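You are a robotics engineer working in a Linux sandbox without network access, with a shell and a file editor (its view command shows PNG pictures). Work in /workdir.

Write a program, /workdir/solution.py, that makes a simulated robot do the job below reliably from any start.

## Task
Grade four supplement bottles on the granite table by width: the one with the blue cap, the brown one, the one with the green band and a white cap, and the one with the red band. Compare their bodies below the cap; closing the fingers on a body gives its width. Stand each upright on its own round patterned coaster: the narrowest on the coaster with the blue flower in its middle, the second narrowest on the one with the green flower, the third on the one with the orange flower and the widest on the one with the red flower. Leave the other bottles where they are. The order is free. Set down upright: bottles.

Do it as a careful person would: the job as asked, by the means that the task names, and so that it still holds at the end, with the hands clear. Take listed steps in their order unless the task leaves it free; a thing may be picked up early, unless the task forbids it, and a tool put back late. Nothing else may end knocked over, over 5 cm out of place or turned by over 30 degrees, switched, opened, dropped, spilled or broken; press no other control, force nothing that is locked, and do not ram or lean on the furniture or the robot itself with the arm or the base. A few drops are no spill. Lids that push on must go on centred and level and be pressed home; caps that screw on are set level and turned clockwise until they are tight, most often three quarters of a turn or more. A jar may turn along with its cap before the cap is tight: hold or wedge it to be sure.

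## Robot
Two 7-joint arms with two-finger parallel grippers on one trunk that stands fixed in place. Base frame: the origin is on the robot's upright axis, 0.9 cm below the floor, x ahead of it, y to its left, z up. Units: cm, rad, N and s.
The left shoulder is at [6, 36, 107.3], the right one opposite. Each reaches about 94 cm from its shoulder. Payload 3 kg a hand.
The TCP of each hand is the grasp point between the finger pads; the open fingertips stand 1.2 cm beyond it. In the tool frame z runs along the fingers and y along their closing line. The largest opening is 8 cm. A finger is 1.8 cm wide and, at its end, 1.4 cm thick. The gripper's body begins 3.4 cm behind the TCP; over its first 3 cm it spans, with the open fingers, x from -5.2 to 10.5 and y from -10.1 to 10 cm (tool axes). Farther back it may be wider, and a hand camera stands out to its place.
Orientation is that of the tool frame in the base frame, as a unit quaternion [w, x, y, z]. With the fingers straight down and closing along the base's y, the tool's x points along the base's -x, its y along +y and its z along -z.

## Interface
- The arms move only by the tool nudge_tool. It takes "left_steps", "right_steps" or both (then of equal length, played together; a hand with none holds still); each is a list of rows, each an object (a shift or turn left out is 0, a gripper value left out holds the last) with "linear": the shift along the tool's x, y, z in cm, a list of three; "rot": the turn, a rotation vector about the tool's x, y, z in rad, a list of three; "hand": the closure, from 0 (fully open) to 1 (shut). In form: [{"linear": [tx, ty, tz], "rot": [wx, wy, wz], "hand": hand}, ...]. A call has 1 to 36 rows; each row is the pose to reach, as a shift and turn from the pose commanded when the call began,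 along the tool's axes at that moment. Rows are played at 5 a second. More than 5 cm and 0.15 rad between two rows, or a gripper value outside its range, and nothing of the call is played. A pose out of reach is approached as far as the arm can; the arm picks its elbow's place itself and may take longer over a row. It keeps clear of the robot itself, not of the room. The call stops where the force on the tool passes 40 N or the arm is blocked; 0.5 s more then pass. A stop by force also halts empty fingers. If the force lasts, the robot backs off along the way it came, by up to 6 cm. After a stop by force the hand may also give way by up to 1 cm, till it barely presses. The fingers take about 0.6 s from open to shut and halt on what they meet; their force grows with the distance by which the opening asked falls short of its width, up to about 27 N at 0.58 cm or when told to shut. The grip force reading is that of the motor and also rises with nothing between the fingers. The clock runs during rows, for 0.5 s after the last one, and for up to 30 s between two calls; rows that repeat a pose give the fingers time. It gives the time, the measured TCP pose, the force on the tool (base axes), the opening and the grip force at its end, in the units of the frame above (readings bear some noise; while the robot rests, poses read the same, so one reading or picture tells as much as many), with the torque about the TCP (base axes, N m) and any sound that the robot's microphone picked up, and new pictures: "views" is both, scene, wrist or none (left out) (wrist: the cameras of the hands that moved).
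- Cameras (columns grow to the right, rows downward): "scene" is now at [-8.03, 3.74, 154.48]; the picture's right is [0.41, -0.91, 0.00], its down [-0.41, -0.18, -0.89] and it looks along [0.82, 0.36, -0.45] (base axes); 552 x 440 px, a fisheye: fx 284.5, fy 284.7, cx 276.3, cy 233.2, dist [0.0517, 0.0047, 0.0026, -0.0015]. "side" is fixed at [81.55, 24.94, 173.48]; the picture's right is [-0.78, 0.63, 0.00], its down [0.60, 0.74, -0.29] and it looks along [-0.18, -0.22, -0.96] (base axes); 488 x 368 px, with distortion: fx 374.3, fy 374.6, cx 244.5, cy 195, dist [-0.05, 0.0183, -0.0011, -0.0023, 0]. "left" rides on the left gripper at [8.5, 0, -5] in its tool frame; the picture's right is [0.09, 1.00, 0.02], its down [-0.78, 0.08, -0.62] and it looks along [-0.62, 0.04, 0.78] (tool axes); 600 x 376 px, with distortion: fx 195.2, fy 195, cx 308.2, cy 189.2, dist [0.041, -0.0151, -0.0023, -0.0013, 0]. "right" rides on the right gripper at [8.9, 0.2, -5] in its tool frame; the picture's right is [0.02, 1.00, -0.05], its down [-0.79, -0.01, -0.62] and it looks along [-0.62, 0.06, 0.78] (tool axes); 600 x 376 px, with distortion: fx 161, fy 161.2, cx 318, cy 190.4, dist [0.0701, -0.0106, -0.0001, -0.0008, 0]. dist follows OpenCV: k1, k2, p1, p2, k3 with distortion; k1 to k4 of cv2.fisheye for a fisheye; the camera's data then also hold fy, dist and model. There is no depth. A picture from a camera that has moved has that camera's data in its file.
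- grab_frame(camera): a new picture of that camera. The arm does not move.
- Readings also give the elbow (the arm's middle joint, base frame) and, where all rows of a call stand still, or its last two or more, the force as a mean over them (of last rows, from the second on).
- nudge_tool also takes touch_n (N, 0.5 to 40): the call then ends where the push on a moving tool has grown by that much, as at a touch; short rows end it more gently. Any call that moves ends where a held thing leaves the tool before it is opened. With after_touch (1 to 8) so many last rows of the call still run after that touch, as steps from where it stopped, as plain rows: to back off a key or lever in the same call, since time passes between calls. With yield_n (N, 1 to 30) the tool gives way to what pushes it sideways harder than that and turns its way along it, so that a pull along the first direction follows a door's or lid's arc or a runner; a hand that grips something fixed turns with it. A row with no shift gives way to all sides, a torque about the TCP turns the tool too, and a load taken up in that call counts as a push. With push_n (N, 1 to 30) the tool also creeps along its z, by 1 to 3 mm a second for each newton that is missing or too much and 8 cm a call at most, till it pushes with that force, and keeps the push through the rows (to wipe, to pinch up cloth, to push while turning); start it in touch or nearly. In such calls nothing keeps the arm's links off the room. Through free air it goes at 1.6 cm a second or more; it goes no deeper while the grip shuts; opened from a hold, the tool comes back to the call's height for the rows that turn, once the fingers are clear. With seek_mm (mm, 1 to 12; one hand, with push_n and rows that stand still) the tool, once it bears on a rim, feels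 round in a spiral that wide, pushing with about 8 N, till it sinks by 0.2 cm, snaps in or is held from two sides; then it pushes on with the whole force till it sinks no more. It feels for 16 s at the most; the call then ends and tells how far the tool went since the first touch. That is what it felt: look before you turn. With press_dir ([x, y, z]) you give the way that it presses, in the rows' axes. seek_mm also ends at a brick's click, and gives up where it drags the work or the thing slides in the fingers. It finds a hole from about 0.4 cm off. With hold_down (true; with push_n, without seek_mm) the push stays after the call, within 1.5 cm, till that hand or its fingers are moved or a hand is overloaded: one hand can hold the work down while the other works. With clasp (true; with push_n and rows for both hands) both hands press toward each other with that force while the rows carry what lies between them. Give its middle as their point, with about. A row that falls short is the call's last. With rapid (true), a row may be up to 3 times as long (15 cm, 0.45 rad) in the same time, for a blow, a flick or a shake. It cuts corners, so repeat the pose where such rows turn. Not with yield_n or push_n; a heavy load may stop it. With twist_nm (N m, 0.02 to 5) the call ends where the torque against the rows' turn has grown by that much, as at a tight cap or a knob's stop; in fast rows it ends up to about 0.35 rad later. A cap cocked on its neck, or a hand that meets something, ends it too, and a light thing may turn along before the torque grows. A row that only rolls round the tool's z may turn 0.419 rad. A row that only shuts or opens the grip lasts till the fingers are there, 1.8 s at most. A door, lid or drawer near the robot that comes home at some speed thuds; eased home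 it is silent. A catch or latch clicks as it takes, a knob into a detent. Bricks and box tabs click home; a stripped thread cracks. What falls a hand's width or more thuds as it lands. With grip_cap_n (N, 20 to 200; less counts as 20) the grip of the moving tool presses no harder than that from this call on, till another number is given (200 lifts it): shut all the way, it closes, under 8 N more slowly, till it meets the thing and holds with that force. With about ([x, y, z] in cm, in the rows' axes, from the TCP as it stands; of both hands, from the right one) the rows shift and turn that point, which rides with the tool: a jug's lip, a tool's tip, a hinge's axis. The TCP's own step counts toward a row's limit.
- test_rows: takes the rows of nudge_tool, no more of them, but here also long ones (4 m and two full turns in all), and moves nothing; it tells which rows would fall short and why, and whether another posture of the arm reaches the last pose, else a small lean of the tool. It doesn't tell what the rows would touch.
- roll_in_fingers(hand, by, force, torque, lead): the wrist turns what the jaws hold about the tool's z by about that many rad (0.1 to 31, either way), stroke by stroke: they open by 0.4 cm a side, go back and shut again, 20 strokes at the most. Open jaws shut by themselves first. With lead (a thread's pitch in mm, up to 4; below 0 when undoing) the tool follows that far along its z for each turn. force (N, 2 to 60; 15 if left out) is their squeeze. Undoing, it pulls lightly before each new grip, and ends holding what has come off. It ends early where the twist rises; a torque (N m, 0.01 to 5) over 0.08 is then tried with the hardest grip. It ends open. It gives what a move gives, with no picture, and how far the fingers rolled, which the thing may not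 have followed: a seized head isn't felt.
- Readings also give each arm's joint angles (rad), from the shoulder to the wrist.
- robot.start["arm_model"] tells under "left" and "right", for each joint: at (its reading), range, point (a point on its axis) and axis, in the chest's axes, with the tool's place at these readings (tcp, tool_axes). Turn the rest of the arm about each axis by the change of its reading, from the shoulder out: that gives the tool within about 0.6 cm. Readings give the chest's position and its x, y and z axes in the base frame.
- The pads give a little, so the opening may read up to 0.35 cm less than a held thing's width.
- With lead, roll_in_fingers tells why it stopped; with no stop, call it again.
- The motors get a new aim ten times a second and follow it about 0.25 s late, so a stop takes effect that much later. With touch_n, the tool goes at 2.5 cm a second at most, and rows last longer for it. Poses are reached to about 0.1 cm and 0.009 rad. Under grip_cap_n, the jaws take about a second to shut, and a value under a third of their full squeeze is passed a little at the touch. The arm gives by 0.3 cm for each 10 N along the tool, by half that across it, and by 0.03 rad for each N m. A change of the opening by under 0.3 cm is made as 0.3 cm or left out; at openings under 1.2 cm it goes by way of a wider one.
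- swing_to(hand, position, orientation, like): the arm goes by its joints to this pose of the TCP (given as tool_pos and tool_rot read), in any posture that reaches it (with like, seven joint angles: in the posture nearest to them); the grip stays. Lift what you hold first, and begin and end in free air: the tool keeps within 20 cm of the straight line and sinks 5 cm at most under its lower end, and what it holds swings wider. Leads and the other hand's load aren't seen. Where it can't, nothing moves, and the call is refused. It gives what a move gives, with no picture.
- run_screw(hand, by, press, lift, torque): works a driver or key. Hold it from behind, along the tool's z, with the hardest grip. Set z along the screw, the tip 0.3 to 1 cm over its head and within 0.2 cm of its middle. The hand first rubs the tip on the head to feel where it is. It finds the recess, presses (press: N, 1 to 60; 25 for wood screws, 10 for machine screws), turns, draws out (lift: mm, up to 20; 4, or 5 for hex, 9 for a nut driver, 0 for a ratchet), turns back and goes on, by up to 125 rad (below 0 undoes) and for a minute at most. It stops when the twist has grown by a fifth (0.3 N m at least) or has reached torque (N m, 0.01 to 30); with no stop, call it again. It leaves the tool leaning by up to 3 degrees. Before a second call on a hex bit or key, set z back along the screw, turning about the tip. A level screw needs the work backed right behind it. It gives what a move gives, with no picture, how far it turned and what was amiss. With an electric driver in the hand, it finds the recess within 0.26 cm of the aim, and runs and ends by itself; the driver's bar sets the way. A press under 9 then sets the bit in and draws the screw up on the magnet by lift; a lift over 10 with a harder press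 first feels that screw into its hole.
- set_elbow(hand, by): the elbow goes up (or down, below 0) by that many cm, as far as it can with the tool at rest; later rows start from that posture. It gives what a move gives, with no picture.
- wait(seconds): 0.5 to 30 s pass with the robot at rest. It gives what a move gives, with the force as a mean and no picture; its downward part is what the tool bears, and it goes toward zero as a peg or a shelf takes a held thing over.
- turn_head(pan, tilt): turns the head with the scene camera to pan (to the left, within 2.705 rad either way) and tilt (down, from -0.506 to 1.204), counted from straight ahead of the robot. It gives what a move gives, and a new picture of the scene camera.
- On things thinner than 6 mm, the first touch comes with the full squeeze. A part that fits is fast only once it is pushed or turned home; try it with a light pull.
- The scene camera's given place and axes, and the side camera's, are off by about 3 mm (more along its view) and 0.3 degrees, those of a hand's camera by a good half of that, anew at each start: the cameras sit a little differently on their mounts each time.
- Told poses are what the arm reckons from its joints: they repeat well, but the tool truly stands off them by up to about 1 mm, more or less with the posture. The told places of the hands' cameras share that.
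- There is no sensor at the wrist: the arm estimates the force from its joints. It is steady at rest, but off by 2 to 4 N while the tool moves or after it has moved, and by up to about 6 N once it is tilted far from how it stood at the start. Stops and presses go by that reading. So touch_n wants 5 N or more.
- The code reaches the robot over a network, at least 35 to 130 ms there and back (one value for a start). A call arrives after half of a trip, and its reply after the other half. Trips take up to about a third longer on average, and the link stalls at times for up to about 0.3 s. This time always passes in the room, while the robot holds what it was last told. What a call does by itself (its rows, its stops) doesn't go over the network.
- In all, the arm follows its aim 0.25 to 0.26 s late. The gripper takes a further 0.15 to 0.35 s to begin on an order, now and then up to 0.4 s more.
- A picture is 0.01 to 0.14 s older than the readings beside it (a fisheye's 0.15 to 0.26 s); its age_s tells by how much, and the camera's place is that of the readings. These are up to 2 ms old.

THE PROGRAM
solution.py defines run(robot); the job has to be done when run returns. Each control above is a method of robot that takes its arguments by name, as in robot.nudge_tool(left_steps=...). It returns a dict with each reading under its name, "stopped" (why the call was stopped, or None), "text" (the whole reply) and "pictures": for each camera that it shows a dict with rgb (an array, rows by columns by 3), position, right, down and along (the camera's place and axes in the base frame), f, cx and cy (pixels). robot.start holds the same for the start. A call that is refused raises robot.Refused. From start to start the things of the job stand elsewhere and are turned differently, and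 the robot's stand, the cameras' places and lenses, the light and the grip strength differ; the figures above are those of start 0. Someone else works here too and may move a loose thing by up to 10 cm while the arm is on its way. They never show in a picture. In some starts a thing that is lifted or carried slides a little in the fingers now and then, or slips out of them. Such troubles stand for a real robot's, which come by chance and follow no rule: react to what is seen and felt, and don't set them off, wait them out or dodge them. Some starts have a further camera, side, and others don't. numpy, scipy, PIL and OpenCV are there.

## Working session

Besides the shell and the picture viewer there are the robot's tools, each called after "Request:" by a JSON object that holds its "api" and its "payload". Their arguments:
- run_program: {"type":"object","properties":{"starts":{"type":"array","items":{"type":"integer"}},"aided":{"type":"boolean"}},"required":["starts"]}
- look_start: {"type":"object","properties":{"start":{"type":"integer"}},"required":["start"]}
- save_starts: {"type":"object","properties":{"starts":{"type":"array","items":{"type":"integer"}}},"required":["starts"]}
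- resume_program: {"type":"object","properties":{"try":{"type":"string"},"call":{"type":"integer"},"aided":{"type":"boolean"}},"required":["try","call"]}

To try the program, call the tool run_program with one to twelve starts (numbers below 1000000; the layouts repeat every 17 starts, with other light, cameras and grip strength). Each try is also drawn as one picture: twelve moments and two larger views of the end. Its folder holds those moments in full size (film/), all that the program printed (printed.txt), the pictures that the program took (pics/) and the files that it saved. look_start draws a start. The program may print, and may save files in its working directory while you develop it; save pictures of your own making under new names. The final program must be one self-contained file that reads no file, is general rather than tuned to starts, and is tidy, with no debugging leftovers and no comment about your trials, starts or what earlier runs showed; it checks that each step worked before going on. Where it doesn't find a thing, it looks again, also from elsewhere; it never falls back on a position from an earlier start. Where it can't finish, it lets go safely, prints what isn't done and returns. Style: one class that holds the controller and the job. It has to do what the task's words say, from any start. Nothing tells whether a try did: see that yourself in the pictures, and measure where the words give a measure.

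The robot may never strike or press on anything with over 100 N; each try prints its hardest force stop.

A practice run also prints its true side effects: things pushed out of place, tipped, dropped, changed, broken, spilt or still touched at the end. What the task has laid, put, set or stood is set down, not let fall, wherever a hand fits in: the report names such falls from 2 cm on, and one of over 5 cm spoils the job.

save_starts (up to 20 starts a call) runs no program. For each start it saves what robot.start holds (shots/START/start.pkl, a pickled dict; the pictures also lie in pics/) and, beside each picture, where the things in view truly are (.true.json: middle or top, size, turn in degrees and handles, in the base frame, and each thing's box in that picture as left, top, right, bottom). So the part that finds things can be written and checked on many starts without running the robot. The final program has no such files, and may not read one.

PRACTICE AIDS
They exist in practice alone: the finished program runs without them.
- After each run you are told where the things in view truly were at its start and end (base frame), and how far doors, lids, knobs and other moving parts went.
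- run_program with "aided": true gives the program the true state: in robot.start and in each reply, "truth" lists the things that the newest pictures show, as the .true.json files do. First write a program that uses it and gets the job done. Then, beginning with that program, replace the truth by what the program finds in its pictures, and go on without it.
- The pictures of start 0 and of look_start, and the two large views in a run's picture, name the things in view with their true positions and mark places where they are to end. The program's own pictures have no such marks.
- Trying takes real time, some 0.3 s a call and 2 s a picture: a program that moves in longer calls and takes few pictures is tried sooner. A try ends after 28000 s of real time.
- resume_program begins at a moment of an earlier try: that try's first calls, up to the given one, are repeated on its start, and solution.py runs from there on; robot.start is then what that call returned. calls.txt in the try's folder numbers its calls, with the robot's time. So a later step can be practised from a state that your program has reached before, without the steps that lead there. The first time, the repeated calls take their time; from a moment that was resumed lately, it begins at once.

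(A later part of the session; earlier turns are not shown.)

```bash
cd /workdir && wc -l dev/main.py && sed -n 1,380p dev/main.py
```

```text
1042 dev/main.py
"""Grade four supplement bottles by width and stand each on the coaster of its rank.

The hand cameras look the table over from several sides, the fingers gauge each body, and the bottles are carried
low over the table to their coasters. Whenever a check fails, the table is looked over again and the plan is remade.

Units are cm, rad and N, in the base frame. A pose is a position and a rotation matrix. A bottle is a record of
name, top (the middle of its cap's face), axis, height, radius, cap (the cap's radius) and cap_depth; with one more
leading dimension on its fields it stands for a batch of guesses.
"""
import heapq
import itertools
from types import SimpleNamespace as Record

import cv2
import numpy as np
from scipy import ndimage
from scipy.optimize import linear_sum_assignment
from scipy.spatial.transform import Rotation

HANDS = ("left", "right")
UP = np.array([0.0, 0.0, 1.0])

# Each bottle's colours: of its cap, and of the part just below the cap.
WHITE = (1, 1, 1)
LOOKS = {"blue-cap": ((.24, .26, .43), WHITE), "brown": (WHITE, (.42, .27, .22)),
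         "green-band": (WHITE, (.23, .36, .29)), "red-band": (WHITE, (.72, .29, .32))}
BODY_TO_CAP, SHOULDER_DEPTH, BEVEL = 1.22, 3.7, .15

# The hue of each coaster's flower, from the narrowest bottle's to the widest's, and the wreath around the flower.
FLOWERS = {"blue": 235, "green": 100, "orange": 27, "red": 5}
WREATH_RADIUS, WREATH_LEAVES = 3.4, 20
COASTER_TOP = 1.1  # over the table, with the mat under it

# The mapped ground before the robot: x from, x to, y from, y to.
AREA, CELL = (46, 120, -42, 62), .25
GRID = np.stack(np.meshgrid(np.arange(*AREA[:2], CELL), np.arange(*AREA[2:], CELL), indexing="ij"), -1)

# Where the hands stand to look: x, left y, right y, tilt and roll.
SURVEY = [(60, 42, -22, -.15, 3.1), (60, 27, -9, -.15, 3.1), (70, 36, -14, .15, 1.5), (68, 42, 5, .42, 0),
          (85, 42, 5, .65, 0), (85, 17, -21, .65, 0), (74, 17, -21, .5, 0), (62, 27, -9, .35, 0)]
# While something is missed, the round is repeated: shifted ahead and to the left by so much, and judged less strictly.
ROUNDS = [(0, 0, 1), (-3, 7, .85), (3, -7, .7)]

# The open hand as boxes in tool axes: fingers, knuckles, body, block, camera, its bracket, flange.
HAND_BOXES = [((-1, 4, -1), (1, 5.5, 1.2)), ((-1, -5.5, -1), (1, -4, 1.2)),
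              ((-1.1, 4.5, -3.4), (1.1, 6.7, -2.2)), ((-1.1, -6.7, -3.4), (1.1, -4.5, -2.2)),
              ((-2.1, -10.3, -10.3), (2.1, 10.3, -3.4)), ((-5.3, -1.8, -9.5), (-2.5, 1.8, -5)),
              ((6.8, -2.4, -8.7), (11.3, 2.4, -3.9)), ((3.5, -1, -7), (5.5, 1, -6.2)),
              ((-4.6, -4.6, -12), (4.6, 4.6, -10.3))]
LINK_RADIUS = 6.3
GRASP_DEPTH = 3.1  # how far behind the TCP a cap may reach
YAWS = np.radians(np.arange(0, 360, 10))
TILTS = np.array([0, .2, -.2, .4, -.4, .6, -.6, .75, -.75, 1.1, 1.25, 1.57, -1.57, 1.95])  # against a bottle's axis
TRAVEL_HEIGHT = 26  # of the TCP over the table
CARRY_HEIGHTS = (3.7, 5.5, 8, 11, 14, 17, 22)  # of a bottle's foot over the table
GAUGE_FORCE, TOUCH_FORCE = 20, 7


# ---------------------------------------------------------------- geometry

def changed(record, **fields):
    return Record(**{**vars(record), **fields})


def unit(vectors):
    return vectors / np.linalg.norm(vectors, axis=-1, keepdims=True)


def heading(yaw):
    return np.stack([np.cos(yaw), np.sin(yaw), 0 * yaw], -1)


def tool_pose(state, hand):
    w, x, y, z = state[hand + "_tool_rot"]
    return np.array(state[hand + "_tool_pos"]), Rotation.from_quat([x, y, z, w]).as_matrix()


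def tool_axes(yaw, tilt):
    """The tool pointing down, its camera on the side of yaw, and its fingers tilted toward that side."""
    cos, sin = np.cos(tilt)[..., None], np.sin(tilt)[..., None]
    x, z = heading(yaw) * cos + UP * sin, heading(yaw) * sin - UP * cos
    return np.stack([x, np.cross(z, x), z], -1)


def box_points(low, high):
    lines = [np.linspace(a, b, int(np.ceil((b - a) / step)) + 1) for a, b, step in zip(low, high, (2.3, 1.7, 3.5))]
    return np.array(list(itertools.product(*lines)))


def lean(axis):
    """The smallest rotation from upright to this axis."""
    return Rotation.align_vectors([axis], [UP])[0].as_matrix()


def bottle_points(bottle):
    ring = bottle.top + bottle.radius * heading(YAWS[::3]) @ lean(bottle.axis).T
    return np.concatenate([ring - depth * bottle.axis for depth in np.linspace(0, bottle.height, 5)])


def bottle_distance(bottle, points):
    offset = points - np.float32(bottle.top)
    depth = -offset @ np.float32(bottle.axis)
    out = np.sqrt(np.maximum((offset ** 2).sum(-1) - depth ** 2, 0))
    return np.minimum(*[np.hypot(np.maximum(out - radius, 0), np.maximum(begin - depth, depth - bottle.height).clip(0))
                        for radius, begin in ((bottle.cap, 0), (bottle.radius, 2.5))])


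def forward(arm, q):
    """Joint points, joint axes, TCP and tool axes for a batch of joint angles."""
    turn, shift = np.tile(np.eye(3), (len(q), 1, 1)), np.zeros((len(q), 3))
    points, axes = [], []
    for j in range(7):
        points.append(turn @ arm.points[j] + shift)
        axes.append(turn @ arm.axes[j])
        step = Rotation.from_rotvec(axes[j] * (q[:, j:j + 1] - arm.at[j])).as_matrix()
        turn = step @ turn
        shift = np.einsum("nij,nj->ni", step, shift - points[j]) + points[j]
    return np.stack(points, 1), np.stack(axes, 1), turn @ arm.tcp + shift, turn @ arm.tool


def inverse(arm, pos, rot):
    """Elbow-up joint angles for a batch of poses, whether they are well within reach, and points along the links."""
    free = [0, 1, 3, 4, 5]
    low = np.maximum(arm.range[:, 0] + .1, [-2, -.3, 0, .62, -1.8, .12, -np.inf])
    high = np.minimum(arm.range[:, 1] - .1, [2, np.inf, 0, np.inf, 1.8, np.inf, np.inf])
    q = np.tile([0, .6, 0, 1.6, 0, .8, 0], (len(pos), 1))
    out = pos - arm.points[0]
    q[:, 0] = np.arctan2(out[:, 1], out[:, 0]) * arm.axes[0][2]
    for _ in range(16):
        points, axes, tcp, tool = forward(arm, q)
        error = np.concatenate([pos - tcp, 20 * (rot[..., 2] - tool[..., 2])], 1)
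        rates = np.dstack([np.cross(axes, tcp[:, None] - points), 20 * np.cross(axes, tool[:, None, :, 2])])[:, free]
        step = np.linalg.solve(rates @ rates.transpose(0, 2, 1) + .3 * np.eye(5), rates @ error[..., None])[..., 0]
        q[:, free] += step / np.maximum(1, abs(step).max(1, keepdims=True) / .4)
        q = np.clip(q, low, high)
    roll = np.arctan2((np.cross(tool[..., 0], rot[..., 0]) * axes[:, 6]).sum(1), (tool[..., 0] * rot[..., 0]).sum(1))
    middle, half = arm.range[6].mean(), np.ptp(arm.range[6]) / 2
    q[:, 6] = (roll - middle + np.pi) % (2 * np.pi) + middle - np.pi
    wrist, across, back = points[:, 5], axes[:, 5], unit(points[:, 3] - points[:, 5])
    links = [tcp - 20.7 * tool[..., 2], tcp - 15.7 * tool[..., 2], wrist, wrist + 7 * across, wrist - 7 * across,
             wrist + 10 * back, wrist + 20 * back]
    ok = (np.linalg.norm(error, axis=1) < .05) & (abs(q[:, 6] - middle) < half - .3)
    return Record(q=q, ok=ok, links=np.stack(links, 1))


# ---------------------------------------------------------------- pictures

def blur(image, sigma):
    return cv2.GaussianBlur(image, (0, 0), sigma)


def grey(colours):
    return colours @ np.float32([1 / 3] * 3)


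def shrink(mask, by):
    return cv2.erode(np.uint8(mask), np.ones((2 * by + 1,) * 2), borderValue=0) > 0


def depth_inside(mask):
    return ndimage.distance_transform_edt(mask) * CELL


def stack(pairs):
    return [np.array(part) for part in zip(*pairs)]


def median(colours, seen):
    """The median over the first axis of those colours that were seen."""
    ranked = np.where(seen[..., None], colours, np.float32(np.inf))
    ranked.sort(0)
    count = np.maximum(seen.sum(0), 1)[None, ..., None]
    middle = sum(np.take_along_axis(ranked, rank // 2, 0)[0] for rank in (count - 1, count)) / 2
    return np.nan_to_num(middle, posinf=0)


def peaks(score, apart, count):
    score = score.copy()
    for _ in range(count):
        i, j = np.unravel_index(score.argmax(), score.shape)
        cv2.circle(score, (int(j), int(i)), int(apart), -1, cv2.FILLED)
        yield i, j


def project(view, points):
    pixels = (np.float32(points) - view.eye) @ view.lens.T
    return pixels[..., :2] / np.maximum(pixels[..., 2:], .3)


def lookup(image, pixels):
    count = pixels.size // 2
    found = cv2.remap(image, np.resize(pixels, (count // 1024 + 1, 1024, 2)), None, cv2.INTER_LINEAR)
    return found.reshape(-1, image.shape[2])[:count].reshape(*pixels.shape[:-1], -1)


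def sample(view, points):
    """The colours at these points, and which of them the view shows."""
    found = lookup(view.image, project(view, points))
    return found[..., :3], found[..., 3] > .99


def plan_view(view, z, cell=CELL, area=AREA):
    """The picture cast onto the level plane at z (rows along x, columns along y), and which cells it shows."""
    plane = view.lens @ np.column_stack([[0, cell, 0], [cell, 0, 0], [area[0], area[2], z] - view.eye])
    size = round((area[3] - area[2]) / cell), round((area[1] - area[0]) / cell)
    found = cv2.warpPerspective(view.image, plane, size, flags=cv2.INTER_LINEAR | cv2.WARP_INVERSE_MAP)
    ahead = plane[2, 0] * np.arange(size[0]) + plane[2, 1] * np.arange(size[1])[:, None] + plane[2, 2] > 0
    return found[..., :3], (found[..., 3] > .99) & ahead


def make_view(picture, hand, state):
    """A hand camera's picture, undistorted; a fourth channel is 0 where the hand is in the way."""
    inner = np.array([[picture["f"], 0, picture["cx"]], [0, picture.get("fy", picture["f"]), picture["cy"]], [0, 0, 1]])
    image = np.float32(np.dstack([picture["rgb"] / 255, np.ones(picture["rgb"].shape[:2])]))
    dist = np.array(picture.get("dist", np.zeros(4)), float)
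    if picture.get("model") == "fisheye":
        image = cv2.fisheye.undistortImage(image, inner, dist, Knew=inner)
    else:
        image = cv2.undistort(image, inner, dist)
    pos, rot = tool_pose(state, hand)
    view = Record(hand=hand, image=image, tool=rot, eye=np.float32(picture["position"]),
                  lens=np.float32(inner @ [picture["right"], picture["down"], picture["along"]]))
    half = state[hand + "_finger_gap"] / 2
    finger = ((-.2, 1.4), (1.5, 1.4), (-.2, -1.2), (2.8, -2.6), (2.8, -4), (.3, -4))
    parts = [[(x, side * (half + y), z) for x in (-1.1, 1.1) for y, z in finger] for side in (-1, 1)]
    parts.append(list(itertools.product((-2, 2.4), (-10.5, 10.5), (-3.3, -7))))
    seen = np.uint8(image[..., 3] > .99)
    for part in parts:
        cv2.fillConvexPoly(seen, cv2.convexHull(np.int32(project(view, pos + part @ rot.T))), 0)
    image[..., 3] = shrink(seen, 2)
    return view


def remount(view, error):
    """The view with its camera shifted and turned on the hand."""
    return changed(view, eye=np.float32(view.eye + view.tool @ error[:3]),
                   lens=np.float32(view.lens @ Rotation.from_rotvec(-view.tool @ error[3:]).as_matrix()))


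def develop(view, cast):
    """The view at a standard brightness, rid of its colour cast, and with its edges' strength and (doubled) angle."""
    colours, seen = np.minimum(view.image[..., :3] / cast, 1 / cast.max()), view.image[..., 3]
    colours /= np.percentile(grey(colours)[seen > 0], 80)
    light = blur(np.sqrt(colours + .05), .7)
    slope = cv2.Sobel(light, -1, 1, 0) + 1j * cv2.Sobel(light, -1, 0, 1)
    size = np.sqrt(grey(abs(slope) ** 2)) + 1e-6
    edges = -grey(slope ** 2) / size / (size + .6) * seen
    return changed(view, image=np.dstack([colours, seen]), edges=np.float32(np.dstack([edges.real, edges.imag, seen])))


# ---------------------------------------------------------------- the table

def speckle(view, z, cell=CELL, area=AREA):
    """The fine pattern of a plan view, at even contrast."""
    colours, seen = plan_view(view, z, cell, area)
    light, seen = np.log(grey(colours) + .15), shrink(seen, 4)
    detail = blur(light, 1) - blur(light, 4)
    return detail / np.sqrt(blur(detail ** 2, 5) + .018 ** 2) * seen, seen


def bare_granite(views, z):
    """For each cell, how well the views agree on speckles, as opposed to straight edges, at the height z."""
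    detail, seen = stack(speckle(view, z) for view in views)
    slopes = np.gradient(detail, axis=1) + 1j * np.gradient(detail, axis=2)
    pairs = np.maximum(seen.sum(0) * (seen.sum(0) - 1), 6)
    shared = (abs(slopes.sum(0)) ** 2 - (abs(slopes) ** 2).sum(0)) / pairs
    straight = (slopes.sum(0) ** 2 - (slopes ** 2).sum(0)) / pairs
    return blur(shared, 3) - np.hypot(blur(straight.real, 3), blur(straight.imag, 3))


def table_top(granite):
    """The cells within the convex outline of all large stretches of granite, or beyond it as seen from the robot."""
    labels = ndimage.label(depth_inside(granite) > .6)[0]
    large = np.uint8((labels > 0) & (np.bincount(labels.ravel())[labels] * CELL ** 2 > 16))
    return np.maximum.accumulate(cv2.fillConvexPoly(large, cv2.convexHull(cv2.findNonZero(large)), 1)) > 0


def colour_cast(views, table, granite):
    colours, seen = stack(plan_view(view, table) for view in views)
    colours = colours[seen & granite & (colours.max(-1) < .98)] + .01
    return np.median(colours / grey(colours)[:, None], 0)


def summit(before, middle, after):
    return .5 * (before - after) / min(before - 2 * middle + after, -1e-6)


def parallaxes(views, z):
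    """For patches of the table: how they shift between the views, and how that depends on calibrate's unknowns."""
    cell = .2
    detail, seen = stack(speckle(view, z, cell) for view in views)
    for i, j in itertools.product(*(range(16, n - 16, 12) for n in seen.shape[1:])):
        spot = np.array([AREA[0] + i * cell, AREA[2] + j * cell, z])
        able = np.flatnonzero(seen[:, i - 15:i + 16, j - 15:j + 16].all((1, 2)))
        nearest = min(able, key=lambda k: np.linalg.norm(views[k].eye - spot), default=0)
        pattern = detail[nearest, i - 10:i + 11, j - 10:j + 11]
        rates, shifts = [], []
        for k in able if pattern.std() > .7 else ():
            fit = cv2.matchTemplate(detail[k, i - 15:i + 16, j - 15:j + 16], pattern, cv2.TM_CCOEFF_NORMED)
            a, b = np.unravel_index(fit.argmax(), fit.shape)
            if fit[a, b] > .7 and 0 < a < 10 and 0 < b < 10:
                shifts.append([a + summit(*fit[a - 1:a + 2, b]), b + summit(*fit[a, b - 1:b + 2])])
                tool, ray = views[k].tool, spot - views[k].eye
                flatten = np.c_[np.eye(2), -ray[:2] / ray[2]]
                rate = np.zeros((2, 13 + 6 * len(views)))
                rate[:, 12] = -flatten[:, 2]
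                for first in (6 * HANDS.index(views[k].hand), 13 + 6 * k):
                    rate[:, first:first + 6] = flatten @ np.c_[tool, np.cross(tool.T, ray).T]
                rates.append(rate)
        if len(rates) >= 4:
            yield np.concatenate(rates - np.mean(rates, 0)), cell * (np.mean(shifts, 0) - shifts).ravel()


def calibrate(views, z):
    """Refine the table's height and find each camera's error on its mount, so that all views agree on the table.

    The unknowns are six for each mount, the height, and six small ones for each view.
    """
    mounts = np.zeros((2, 6))
    prior = np.r_[([.2] * 3 + [.003] * 3) * 2, 5, ([.03] * 3 + [.0005] * 3) * len(views)] ** -2
    for _ in range(2):
        patches = list(parallaxes([remount(view, mounts[HANDS.index(view.hand)]) for view in views], z))
        x = np.zeros(len(prior))
        for spread in (.3, .1, .05, .03, .03):
            normal, pull = np.diag(prior), -prior * np.r_[mounts.ravel(), np.zeros(len(prior) - 12)]
            for rate, shift in patches:
                weight = (.05 * (1 + np.mean((rate @ x - shift) ** 2) / spread ** 2)) ** -2
                normal, pull = normal + weight * rate.T @ rate, pull + weight * rate.T @ shift
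            x = np.linalg.solve(normal, pull)
        z, mounts = z + x[12], mounts + x[:12].reshape(2, 6)
    return z, dict(zip(HANDS, mounts))


# ---------------------------------------------------------------- the bottles

def facing(bottles, eye):
    """A map from (depth under the top, radius, angle from the eye's side) to points; and the eye's depth and radius."""
    depth = ((bottles.top - eye) * bottles.axis).sum(-1, keepdims=True)
    out = eye - bottles.top + depth * bottles.axis + 1e-4
    frame = np.stack(np.broadcast_arrays(-bottles.axis, unit(out), np.cross(bottles.axis, unit(out))), -2)

    def place(down, radius, angle):
        local = np.stack(np.broadcast_arrays(down, radius * np.cos(angle), radius * np.sin(angle)), -1)
        return bottles.top[..., None, :] + local @ frame
    return place, depth, np.linalg.norm(out, axis=-1, keepdims=True)


def outline(bottles, view):
    """The outline of cap and body as lines in the picture, but for the shoulder."""
    place, eye_depth, eye_radius = facing(bottles, view.eye)
    lines, around = [], np.linspace(-1, 1, 17)
    for radius, upper, lower, count in ((bottles.cap, BEVEL, bottles.cap_depth, 4),
                                        (bottles.radius, SHOULDER_DEPTH, bottles.height - BEVEL, 11)):
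        edge = np.arccos(np.clip(radius / eye_radius, 0, 1))
        lines += [place(upper + (lower - upper) * np.linspace(0, 1, count), radius, side * edge) for side in (-1, 1)]
        for depth, face_shown in ((lower, eye_depth > lower), (upper, eye_depth < upper)):
            lines.append(place(depth, radius, np.where(face_shown, np.pi + (np.pi - edge) * around, edge * around)))
    return [project(view, line) for line in lines[:-1]]


def outline_score(bottles, views):
    """How well edges run along the outlines."""
    total, weight = 0, 0
    for view in views:
        lines = outline(bottles, view)
        steps = np.concatenate([np.diff(line, axis=-2) for line in lines], -2) @ np.complex64([1, 1j])
        edges = lookup(view.edges, np.concatenate([line[..., 1:, :] + line[..., :-1, :] for line in lines], -2) / 2)
        length = abs(steps) + 1e-6
        share, way = length / length.sum(-1, keepdims=True), (steps / length) ** 2
        total = total + ((edges[..., 0] * way.real + edges[..., 1] * way.imag) * share).sum(-1)
        weight = weight + (edges[..., 2] * share).sum(-1)
    return total / (weight + .1 * len(views))


def colour_points(bottles, view):
    place, angles = facing(bottles, view.eye)[0], np.linspace(-.8, .8, 4)
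    return np.stack([place(.6, .6 * bottles.cap, 3 * angles), place(2.8, .95 * bottles.radius, angles)], -2)


def colour_score(bottles, views):
```

```bash
cd /workdir && sed -n 380,740p dev/main.py
```

```text
def colour_score(bottles, views):
    """How well the cap and the part below it show the colours that go with the bottle's name."""
    total, count = 0, 0
    for view in views:
        colours, seen = sample(view, colour_points(bottles, view))
        ratio = np.log((colours + .05) / (np.float32(LOOKS[bottles.name]) + .05))
        likeness = np.exp(-grey((ratio - .8 * grey(ratio)[..., None]) ** 2) / .13 ** 2)
        total, count = total + (likeness * seen).sum(-2), count + seen.sum(-2)
    return np.sqrt((total / (count + .4 * len(views))).prod(-1))


def match(bottles, views):
    return outline_score(bottles, views) * colour_score(bottles, views)


def climb(score, spread):
    """The offsets, of about this spread, that maximise the score (cross-entropy search)."""
    best, spread = np.zeros(len(spread)), np.array(spread, float)
    for draws in np.random.default_rng(0).normal(size=(10, 64, len(spread))):
        tried = best + draws * spread
        elite = tried[np.argsort(-score(tried))[:8]]
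        best, spread = elite.mean(0), (spread + elite.std(0)) / 2
    return best


def fit_shape(bottle, views):
    """Refine the place and sizes of a bottle that stands on the table; usual is how well it then matches."""
    def varied(x):
        cap, rise = bottle.cap + x[:, 3:4], x[:, 2:3]
        return changed(bottle, top=bottle.top + x[:, :3], height=bottle.height + rise, cap=cap,
                       radius=BODY_TO_CAP * cap, cap_depth=bottle.cap_depth + rise + x[:, 4:])
    found = pick(varied(climb(lambda x: outline_score(varied(x), views), [.15, .15, .2, .08, .15])[None]), 0)
    return changed(found, usual=match(found, views))


def fit_pose(bottle, views, rise=0, turn=0):
    """Refine a known bottle's place, and by these spreads its level and axis; trust is about 1 for a true fit."""
    def varied(x):
        axis = unit(bottle.axis + x[..., 3:])
        return changed(bottle, top=bottle.top + x[..., :3] + SHOULDER_DEPTH * (axis - bottle.axis), axis=axis)
    found = varied(climb(lambda x: match(varied(x), views), [.25, .25, rise, turn, turn, turn]))
    return changed(found, trust=match(found, views) / bottle.usual)


def pick(bottles, index):
    """One bottle out of a batch."""
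    return changed(bottles, **{key: field[index].squeeze()[()] for key, field in vars(bottles).items()
                               if np.ndim(field) == 2})


def round_things(views, table):
    """Spots on the table over which the views agree on circles: the axes of whatever is round and upright."""
    offsets = np.mgrid[-13:14, -13:14]
    out = np.hypot(*offsets) + 1e-9
    rings = [(radius, np.exp(-((out - radius / CELL) / .8) ** 2)) for radius in np.arange(1.2, 2.7, .2)]
    rings = [offsets / out * ring / ring.sum() * radius ** .3 for radius, ring in rings]
    total = 0
    for height in np.arange(5, 13.6, .5):
        field, count = 0, 0
        for view in views:
            colours, seen = plan_view(view, table + height)
            light, seen = np.log(blur(grey(colours), .6) + .15), np.float32(shrink(seen, 2))
            slope = np.array([cv2.Sobel(light, -1, 0, 1), cv2.Sobel(light, -1, 1, 0)])
            field, count = field + slope * (seen / (np.hypot(*slope) + .35)), count + seen
        field /= count + 2
        total = total + np.max([abs(cv2.filter2D(field[0], -1, ring[0]) + cv2.filter2D(field[1], -1, ring[1]))
                                for ring in rings], 0) ** 3
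    return [np.r_[GRID[cell], table] for cell in peaks(total, 2.5 / CELL, 14)]


def find_standing(views, table, known):
    """For each name, the likeliest upright bottle, no two on one spot. Bottles already known keep their sizes."""
    height, cap = (a.reshape(-1, 1) for a in np.meshgrid(np.arange(6.5, 13, .25), np.arange(1.1, 2.5, .15)))
    level = np.arange(-.4, 1.5, .2)[:, None]
    shapes = [changed(known[name], top=(known[name].height + level) * UP) if name in known else
              Record(name=name, top=height * UP, height=height, cap=cap, radius=BODY_TO_CAP * cap, cap_depth=1.9)
              for name in LOOKS]
    guesses = [[changed(shape, top=spot + shape.top, axis=UP) for shape in shapes]
               for spot in round_things(views, table)]
    scores = np.array([[match(guess, views) for guess in row] for row in guesses])
    chosen = linear_sum_assignment(np.log(np.maximum(scores.max(2), .03)), maximize=True)
    return [pick(guesses[i][j], scores[i, j].argmax()) for i, j in zip(*chosen)]


def find_lying(bottle, views, table):
    """The likeliest poses of a known bottle on its side."""
    spots = GRID[::3, ::3].reshape(-1, 2)
    spots = spots[np.linalg.norm(spots - bottle.top[:2], axis=1) < 40]
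    spots, guesses = np.c_[spots, np.full(len(spots), table + bottle.radius + .2)], []
    for axis in heading(YAWS[::2]):
        tops = spots[np.argsort(-colour_score(changed(bottle, top=spots, axis=axis), views))[:250]]
        scores = match(changed(bottle, top=tops, axis=axis), views)
        guesses.append(changed(bottle, top=tops[scores.argmax()], axis=axis, trust=scores.max() / bottle.usual))
    return [fit_pose(guess, views, .3, .1) for guess in sorted(guesses, key=lambda guess: guess.trust)[-5:]]


def find_bottles(views, table, known, strictness):
    """The bottles that the views show, by name. Those already known may also lean or lie."""
    bottles = {}
    for guess in find_standing(views, table, known):
        if guess.name not in known:
            bottle = fit_shape(guess, views)
            if bottle.usual > .07 * strictness:
                bottles[bottle.name] = bottle
            continue
        bottle, leaning = fit_pose(guess, views, .2), fit_pose(guess, views, .2, .1)
        if leaning.axis[2] < np.cos(.13) and leaning.trust > 1.1 * bottle.trust:
            bottle = leaning
        if bottle.trust < .6:
            bottle = max([bottle] + find_lying(known[guess.name], views, table), key=lambda found: found.trust)
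        if bottle.trust > .45 * strictness:
            bottles[bottle.name] = bottle
    return bottles


# ---------------------------------------------------------------- the coasters

def find_wreaths(views, z, area, count, strictness=1):
    """The middles of the clearest wreaths of leaves at the height z."""
    cell = .15
    detail, seen = stack(speckle(view, z, cell, area) for view in views)
    detail = np.float32(detail.sum(0) / np.maximum(seen.sum(0), .3 * len(views)))
    offsets = cell * (np.arange(-32, 33)[:, None] + 1j * np.arange(-32, 33))
    rings = [np.exp(-((abs(offsets) - share * WREATH_RADIUS) / width) ** 2)
             for share, width in ((.8, .2), (1, .3), (1.16, .15), (1.3, .2))]
    face, leaves, gap, rim = (ring / ring.sum() for ring in rings)
    wave = leaves * np.exp(1j * WREATH_LEAVES * np.angle(offsets))
    real, imag, bands = (cv2.filter2D(detail, -1, part) for part in (wave.real, wave.imag, face - leaves + gap - rim))
    score = np.hypot(real, imag) * bands
    return [np.array([area[0] + i * cell, area[2] + j * cell, z])
            for i, j in peaks(score, 8 / cell, count) if score[i, j] > .12 * strictness]


def flower_hue(middle, views):
    colours, seen = stack(sample(view, middle + .65 * heading(YAWS)) for view in views)
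    colour = np.average(colours[seen], 0, np.ptp(colours[seen], axis=1) ** 2 + 1e-6)
    return cv2.cvtColor(np.float32([[colour]]), cv2.COLOR_RGB2HSV)[0, 0, 0]


def find_coasters(views, table, known, strictness):
    """The middles of the coasters' tops by flower, if all are seen. Known ones go by place, as bottles hide flowers."""
    middles = find_wreaths(views, table + COASTER_TOP, AREA, len(FLOWERS), strictness)
    if len(middles) < len(FLOWERS):
        return {}
    if known:
        misfit = [[np.linalg.norm(middle - known[flower]) ** .5 for middle in middles] for flower in FLOWERS]
    else:
        hues = np.array([flower_hue(middle, views) for middle in middles])
        misfit = [-np.cos(np.radians(hues - hue)) for hue in FLOWERS.values()]
    return {flower: middles[k] for flower, k in zip(FLOWERS, linear_sum_assignment(misfit)[1])}


# ---------------------------------------------------------------- everything else on the table

def without(view, bottles):
    """The view with these bottles masked out."""
    image = view.image.copy()
    for bottle in bottles:
        wider = changed(bottle, top=bottle.top + .5 * bottle.axis, height=bottle.height + 1,
                        cap=bottle.radius + .3, radius=bottle.radius + .5)
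        cv2.fillConvexPoly(image, cv2.convexHull(np.int32(np.concatenate(outline(wider, view)))), 0)
    return changed(view, image=image)


def exposures(colours, seen):
    """For each plan view and colour channel, how much brighter it is than most of the views."""
    light, seen = np.log(colours[:, ::4, ::4] + .02).reshape(len(seen), -1, 3), seen[:, ::4, ::4].reshape(len(seen), -1)
    excess = 0
    for _ in range(6):
        excess = median((light - median(light - excess, seen)).swapaxes(0, 1), seen.T)[:, None]
    return np.exp(excess[:, None])


def strangeness(colours, seen):
    """For each plan view, from 0 to 1, where it shows something else than the pale ground that most views show."""
    tones = np.log(colours / exposures(colours, seen) + .1)
    for _ in range(2):
        ground = median(tones, seen)
        for tone, shown in zip(tones, seen):
            weight = shown * np.exp(-grey((tone - ground) ** 2) / .2 ** 2)
            tone -= blur((tone - ground) * weight[..., None], 25) / (blur(weight, 25)[..., None] + .01)
    ground = median(tones, seen)
    grain = grey(ground) - blur(grey(ground), 3)
    for tone, shown in zip(tones, seen):
        light = np.where(shown, grey(tone), grey(ground))
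        kept = (blur((light - blur(light, 3)) * grain * shown, 2.5) + 3e-4) / (blur(grain ** 2 * shown, 2.5) + 3e-4)
        change = np.sqrt(grey(blur((tone - ground) * shown[..., None], 1.2) ** 2))
        yield np.clip(2.5 * np.max([change / .16, np.ptp(tone, axis=-1) / .4, 1.5 - 2 * kept], 0) - .75, 0, 1) * shown


def clutter_heights(views, table, bottles, ground, empty):
    """For each cell that is not known to be empty, the height of what else hides the ground in nearly all views."""
    colours, seen = stack(plan_view(without(view, bottles), table) for view in views)
    seen &= ground
    votes = [np.float32(np.dstack(pair)) for pair in zip(strangeness(colours, seen), seen)]
    evidence, best, heights = np.zeros((3, *ground.shape))
    for height in np.arange(1, 22, .5):
        total = 0
        for view, vote in zip(views, votes):
            share = height / (view.eye[2] - table)
            i, j = share * (view.eye[:2] - GRID[0, 0]) / CELL
            total = total + cv2.warpAffine(vote, np.array([[1 - share, 0, j], [0, 1 - share, i]]), GRID.shape[1::-1])
        evidence = evidence + blur((total[..., 0] - .74 * total[..., 1]) / (total[..., 1] + 1), 1.5) + .01
        heights[evidence > best], best = height, np.maximum(best, evidence)
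    cores = depth_inside(depth_inside((best < .6) | empty) < .8) > 2.1
    return heights * (depth_inside(~cores) < 1.6)


def distance_field(heights):
    """The distance to things of these heights, for each cube of two cells over the table."""
    levels = np.float32(np.arange(0, 36, 2 * CELL))
    field = np.full((*heights[::2, ::2].shape, len(levels)), 99, np.float32)
    for height in np.unique(heights[heights > 0]).tolist():
        aside = np.float32(depth_inside(heights < height)[::2, ::2, None])
        field = np.minimum(field, np.hypot(aside, np.maximum(levels - height, 0)))
    return field


class Grader:
    """The controller of both arms, and the job."""

    def __init__(self, robot):
        self.robot, self.state = robot, robot.start
        chest, axes = np.array(self.state["chest position"]), np.array(self.state["chest axes"])
        models = {hand: self.state["arm_model"][hand] for hand in HANDS}
        self.arms = {hand: Record(points=chest + model["point"] @ axes, axes=unit(model["axis"] @ axes),
                                  tcp=chest + model["tcp"] @ axes, tool=(model["tool_axes"] @ axes).T,
                                  at=np.array(model["at"]), range=np.array(model["range"]))
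                     for hand, model in models.items()}
        self.hand_points = np.concatenate([box_points(*box) for box in HAND_BOXES])
        self.table = self.casts = self.mounts = None
        self.top_depth = self.granite_depth = self.clutter = None
        self.bottles, self.coasters = {}, {}
        self.gaps = {name: [] for name in LOOKS}
        self.doubted, self.failed = [], []

    # ------------------------------------------------------------ moving

    def call(self, control, **arguments):
        self.state = getattr(self.robot, control)(**arguments)

    def pose(self, hand):
        return tool_pose(self.state, hand)

    def gap(self, hand):
        return self.state[hand + "_finger_gap"]

    def is_at(self, hand, pos, rot):
        now, axes = self.pose(hand)
        return np.linalg.norm(now - pos) < .5 and Rotation.from_matrix(axes.T @ rot).magnitude() < .04

    def move(self, goals, pace=3.0, **options):
        """Take hands straight to their poses, about pace cm a row; tell whether they got there."""
        legs = {}
        for hand, (pos, rot) in goals.items():
            now, axes = self.pose(hand)
            legs[hand] = axes.T @ (pos - now), Rotation.from_matrix(axes.T @ rot).as_rotvec()
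        count = max(max(np.linalg.norm(shift) / pace, np.linalg.norm(turn) / .11) for shift, turn in legs.values())
        shares = np.linspace(0, 1, min(int(count), 35) + 2)[1:]
        rows = {hand + "_steps": [{"linear": (shift * s).tolist(), "rot": (turn * s).tolist()} for s in shares]
                for hand, (shift, turn) in legs.items()}
        self.call("nudge_tool", **rows, **options)
        return all(self.is_at(hand, *goal) for hand, goal in goals.items())

    def swing(self, hand, pos, rot):
        """Take a hand through free air to this pose, in the posture that the plans count on."""
        x, y, z, w = Rotation.from_matrix(rot).as_quat().tolist()
        like = inverse(self.arms[hand], pos[None], rot[None]).q[0]
        try:
            self.call("swing_to", hand=hand, position=pos.tolist(), orientation=[w, x, y, z], like=like.tolist())
        except self.robot.Refused:
            return False
        return self.is_at(hand, pos, rot)

    def grip(self, hand, closure, force=200):
        self.call("nudge_tool", **{hand + "_steps": [{"hand": float(closure)}] * 2}, grip_cap_n=force)
        return self.gap(hand)

    def above(self, hand, pos, rot):
        """The pose over this one at travel height, or as high as the arm reaches."""
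        line = np.linspace(pos, [*pos[:2], self.table + TRAVEL_HEIGHT], 12)
        ok = inverse(self.arms[hand], line, np.tile(rot, (len(line), 1, 1))).ok
        return (line[ok] if ok.any() else line)[-1], rot

    def rise(self, hand):
        pos, rot = self.pose(hand)
        if self.table is not None and pos[2] < self.table + TRAVEL_HEIGHT - 1:
            self.move({hand: self.above(hand, pos, rot)})

    def outward(self, hand, x, y, tilt, roll=0):
        """A pose just under shoulder height, tilted away from the shoulder; roll takes the camera round the outside."""
        shoulder = self.arms[hand].points[0]
        rot = tool_axes(np.arctan2(y - shoulder[1], x - shoulder[0]), tilt)
        spin = Rotation.from_rotvec(-np.sign(shoulder[1]) * roll * UP).as_matrix()
        return np.array([x, y, shoulder[2] - 2.5]), rot @ spin

    def park(self, hand):
        goal = self.outward(hand, 58, 55 if hand == "left" else -55, .2)
        if not self.is_at(hand, *goal):
            self.rise(hand)
            self.swing(hand, *goal)

    # ------------------------------------------------------------ looking

    def snap(self, hand):
        return make_view(self.robot.grab_frame(camera=hand)["pictures"][hand], hand, self.state)

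    def corrected(self, view):
        return develop(remount(view, self.mounts[view.hand]), self.casts[view.hand])

    def survey(self, ahead, left):
        """Pictures from both hands along the survey's round, shifted by so much."""
        views = []
        for x, *sides, tilt, roll in SURVEY:
            goals = {hand: self.outward(hand, x + ahead, y + left, tilt, roll) for hand, y in zip(HANDS, sides)}
            if not views or not self.move(goals):
                for hand in sorted(HANDS, key=lambda hand: abs(self.pose(hand)[0][1])):
                    self.rise(hand)
                    self.swing(hand, *goals[hand])
            views += [self.snap(hand) for hand in HANDS]
        return views

    def find_table(self, views):
        """Find the table's height, and by its granite the errors of the cameras."""
        level = max(np.arange(70, 83, .4), key=lambda z: bare_granite(views[-8:], z).mean())
        self.table, self.mounts = calibrate(views, level)
        granite = bare_granite(views, self.table) > .03
        self.casts = {hand: colour_cast([view for view in views if view.hand == hand], self.table, granite)
                      for hand in HANDS}

    def map_table(self, views):
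        """Map the table's edge, its bare granite, and the distance to all that stands on it but the four bottles."""
        granite = bare_granite(views, self.table)
        self.granite_depth, self.top_depth = depth_inside(granite > .03), depth_inside(table_top(granite > .03))
        coaster = np.min([np.linalg.norm(GRID - middle[:2], axis=-1) for middle in self.coasters.values()], 0)
        floor = np.dstack([GRID, np.full(granite.shape, self.table + 2)])
        bottle = np.min([bottle_distance(bottle, floor) for bottle in self.bottles.values()], 0)
        heights = clutter_heights(views, self.table, self.bottles.values(),
                                  ground=(self.top_depth > 0) & (coaster > 5.5),
                                  empty=(self.top_depth < 2) | (coaster < 4.8) | (bottle < 1) | (granite > .06))
        self.clutter = distance_field(heights)

    def look_over(self, rounds=ROUNDS):
        """Find the bottles, the coasters and what is in the way, looking from other places if one is missed."""
        for ahead, left, strictness in rounds:
            views = self.survey(ahead, left)
            if not self.bottles:
                self.find_table(views)
            for k, view in enumerate(views):
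                views[k] = self.corrected(view)
            bottles = find_bottles(views, self.table, self.bottles, strictness)
            coasters = find_coasters(views, self.table, self.coasters, strictness)
            missing = [f"the {name} bottle" for name in LOOKS if name not in bottles] + ["a coaster"] * (not coasters)
            if not missing:
                self.bottles, self.coasters = bottles, coasters
                return self.map_table(views)
        raise RuntimeError("cannot find " + " or ".join(missing))

    def believes(self, place, glimpsed):
        """A place that one picture fails to bear out is doubted, unless a survey since such a doubt has upheld it."""
        if glimpsed or any(np.linalg.norm(place - doubted) < .4 for doubted in self.doubted):
```

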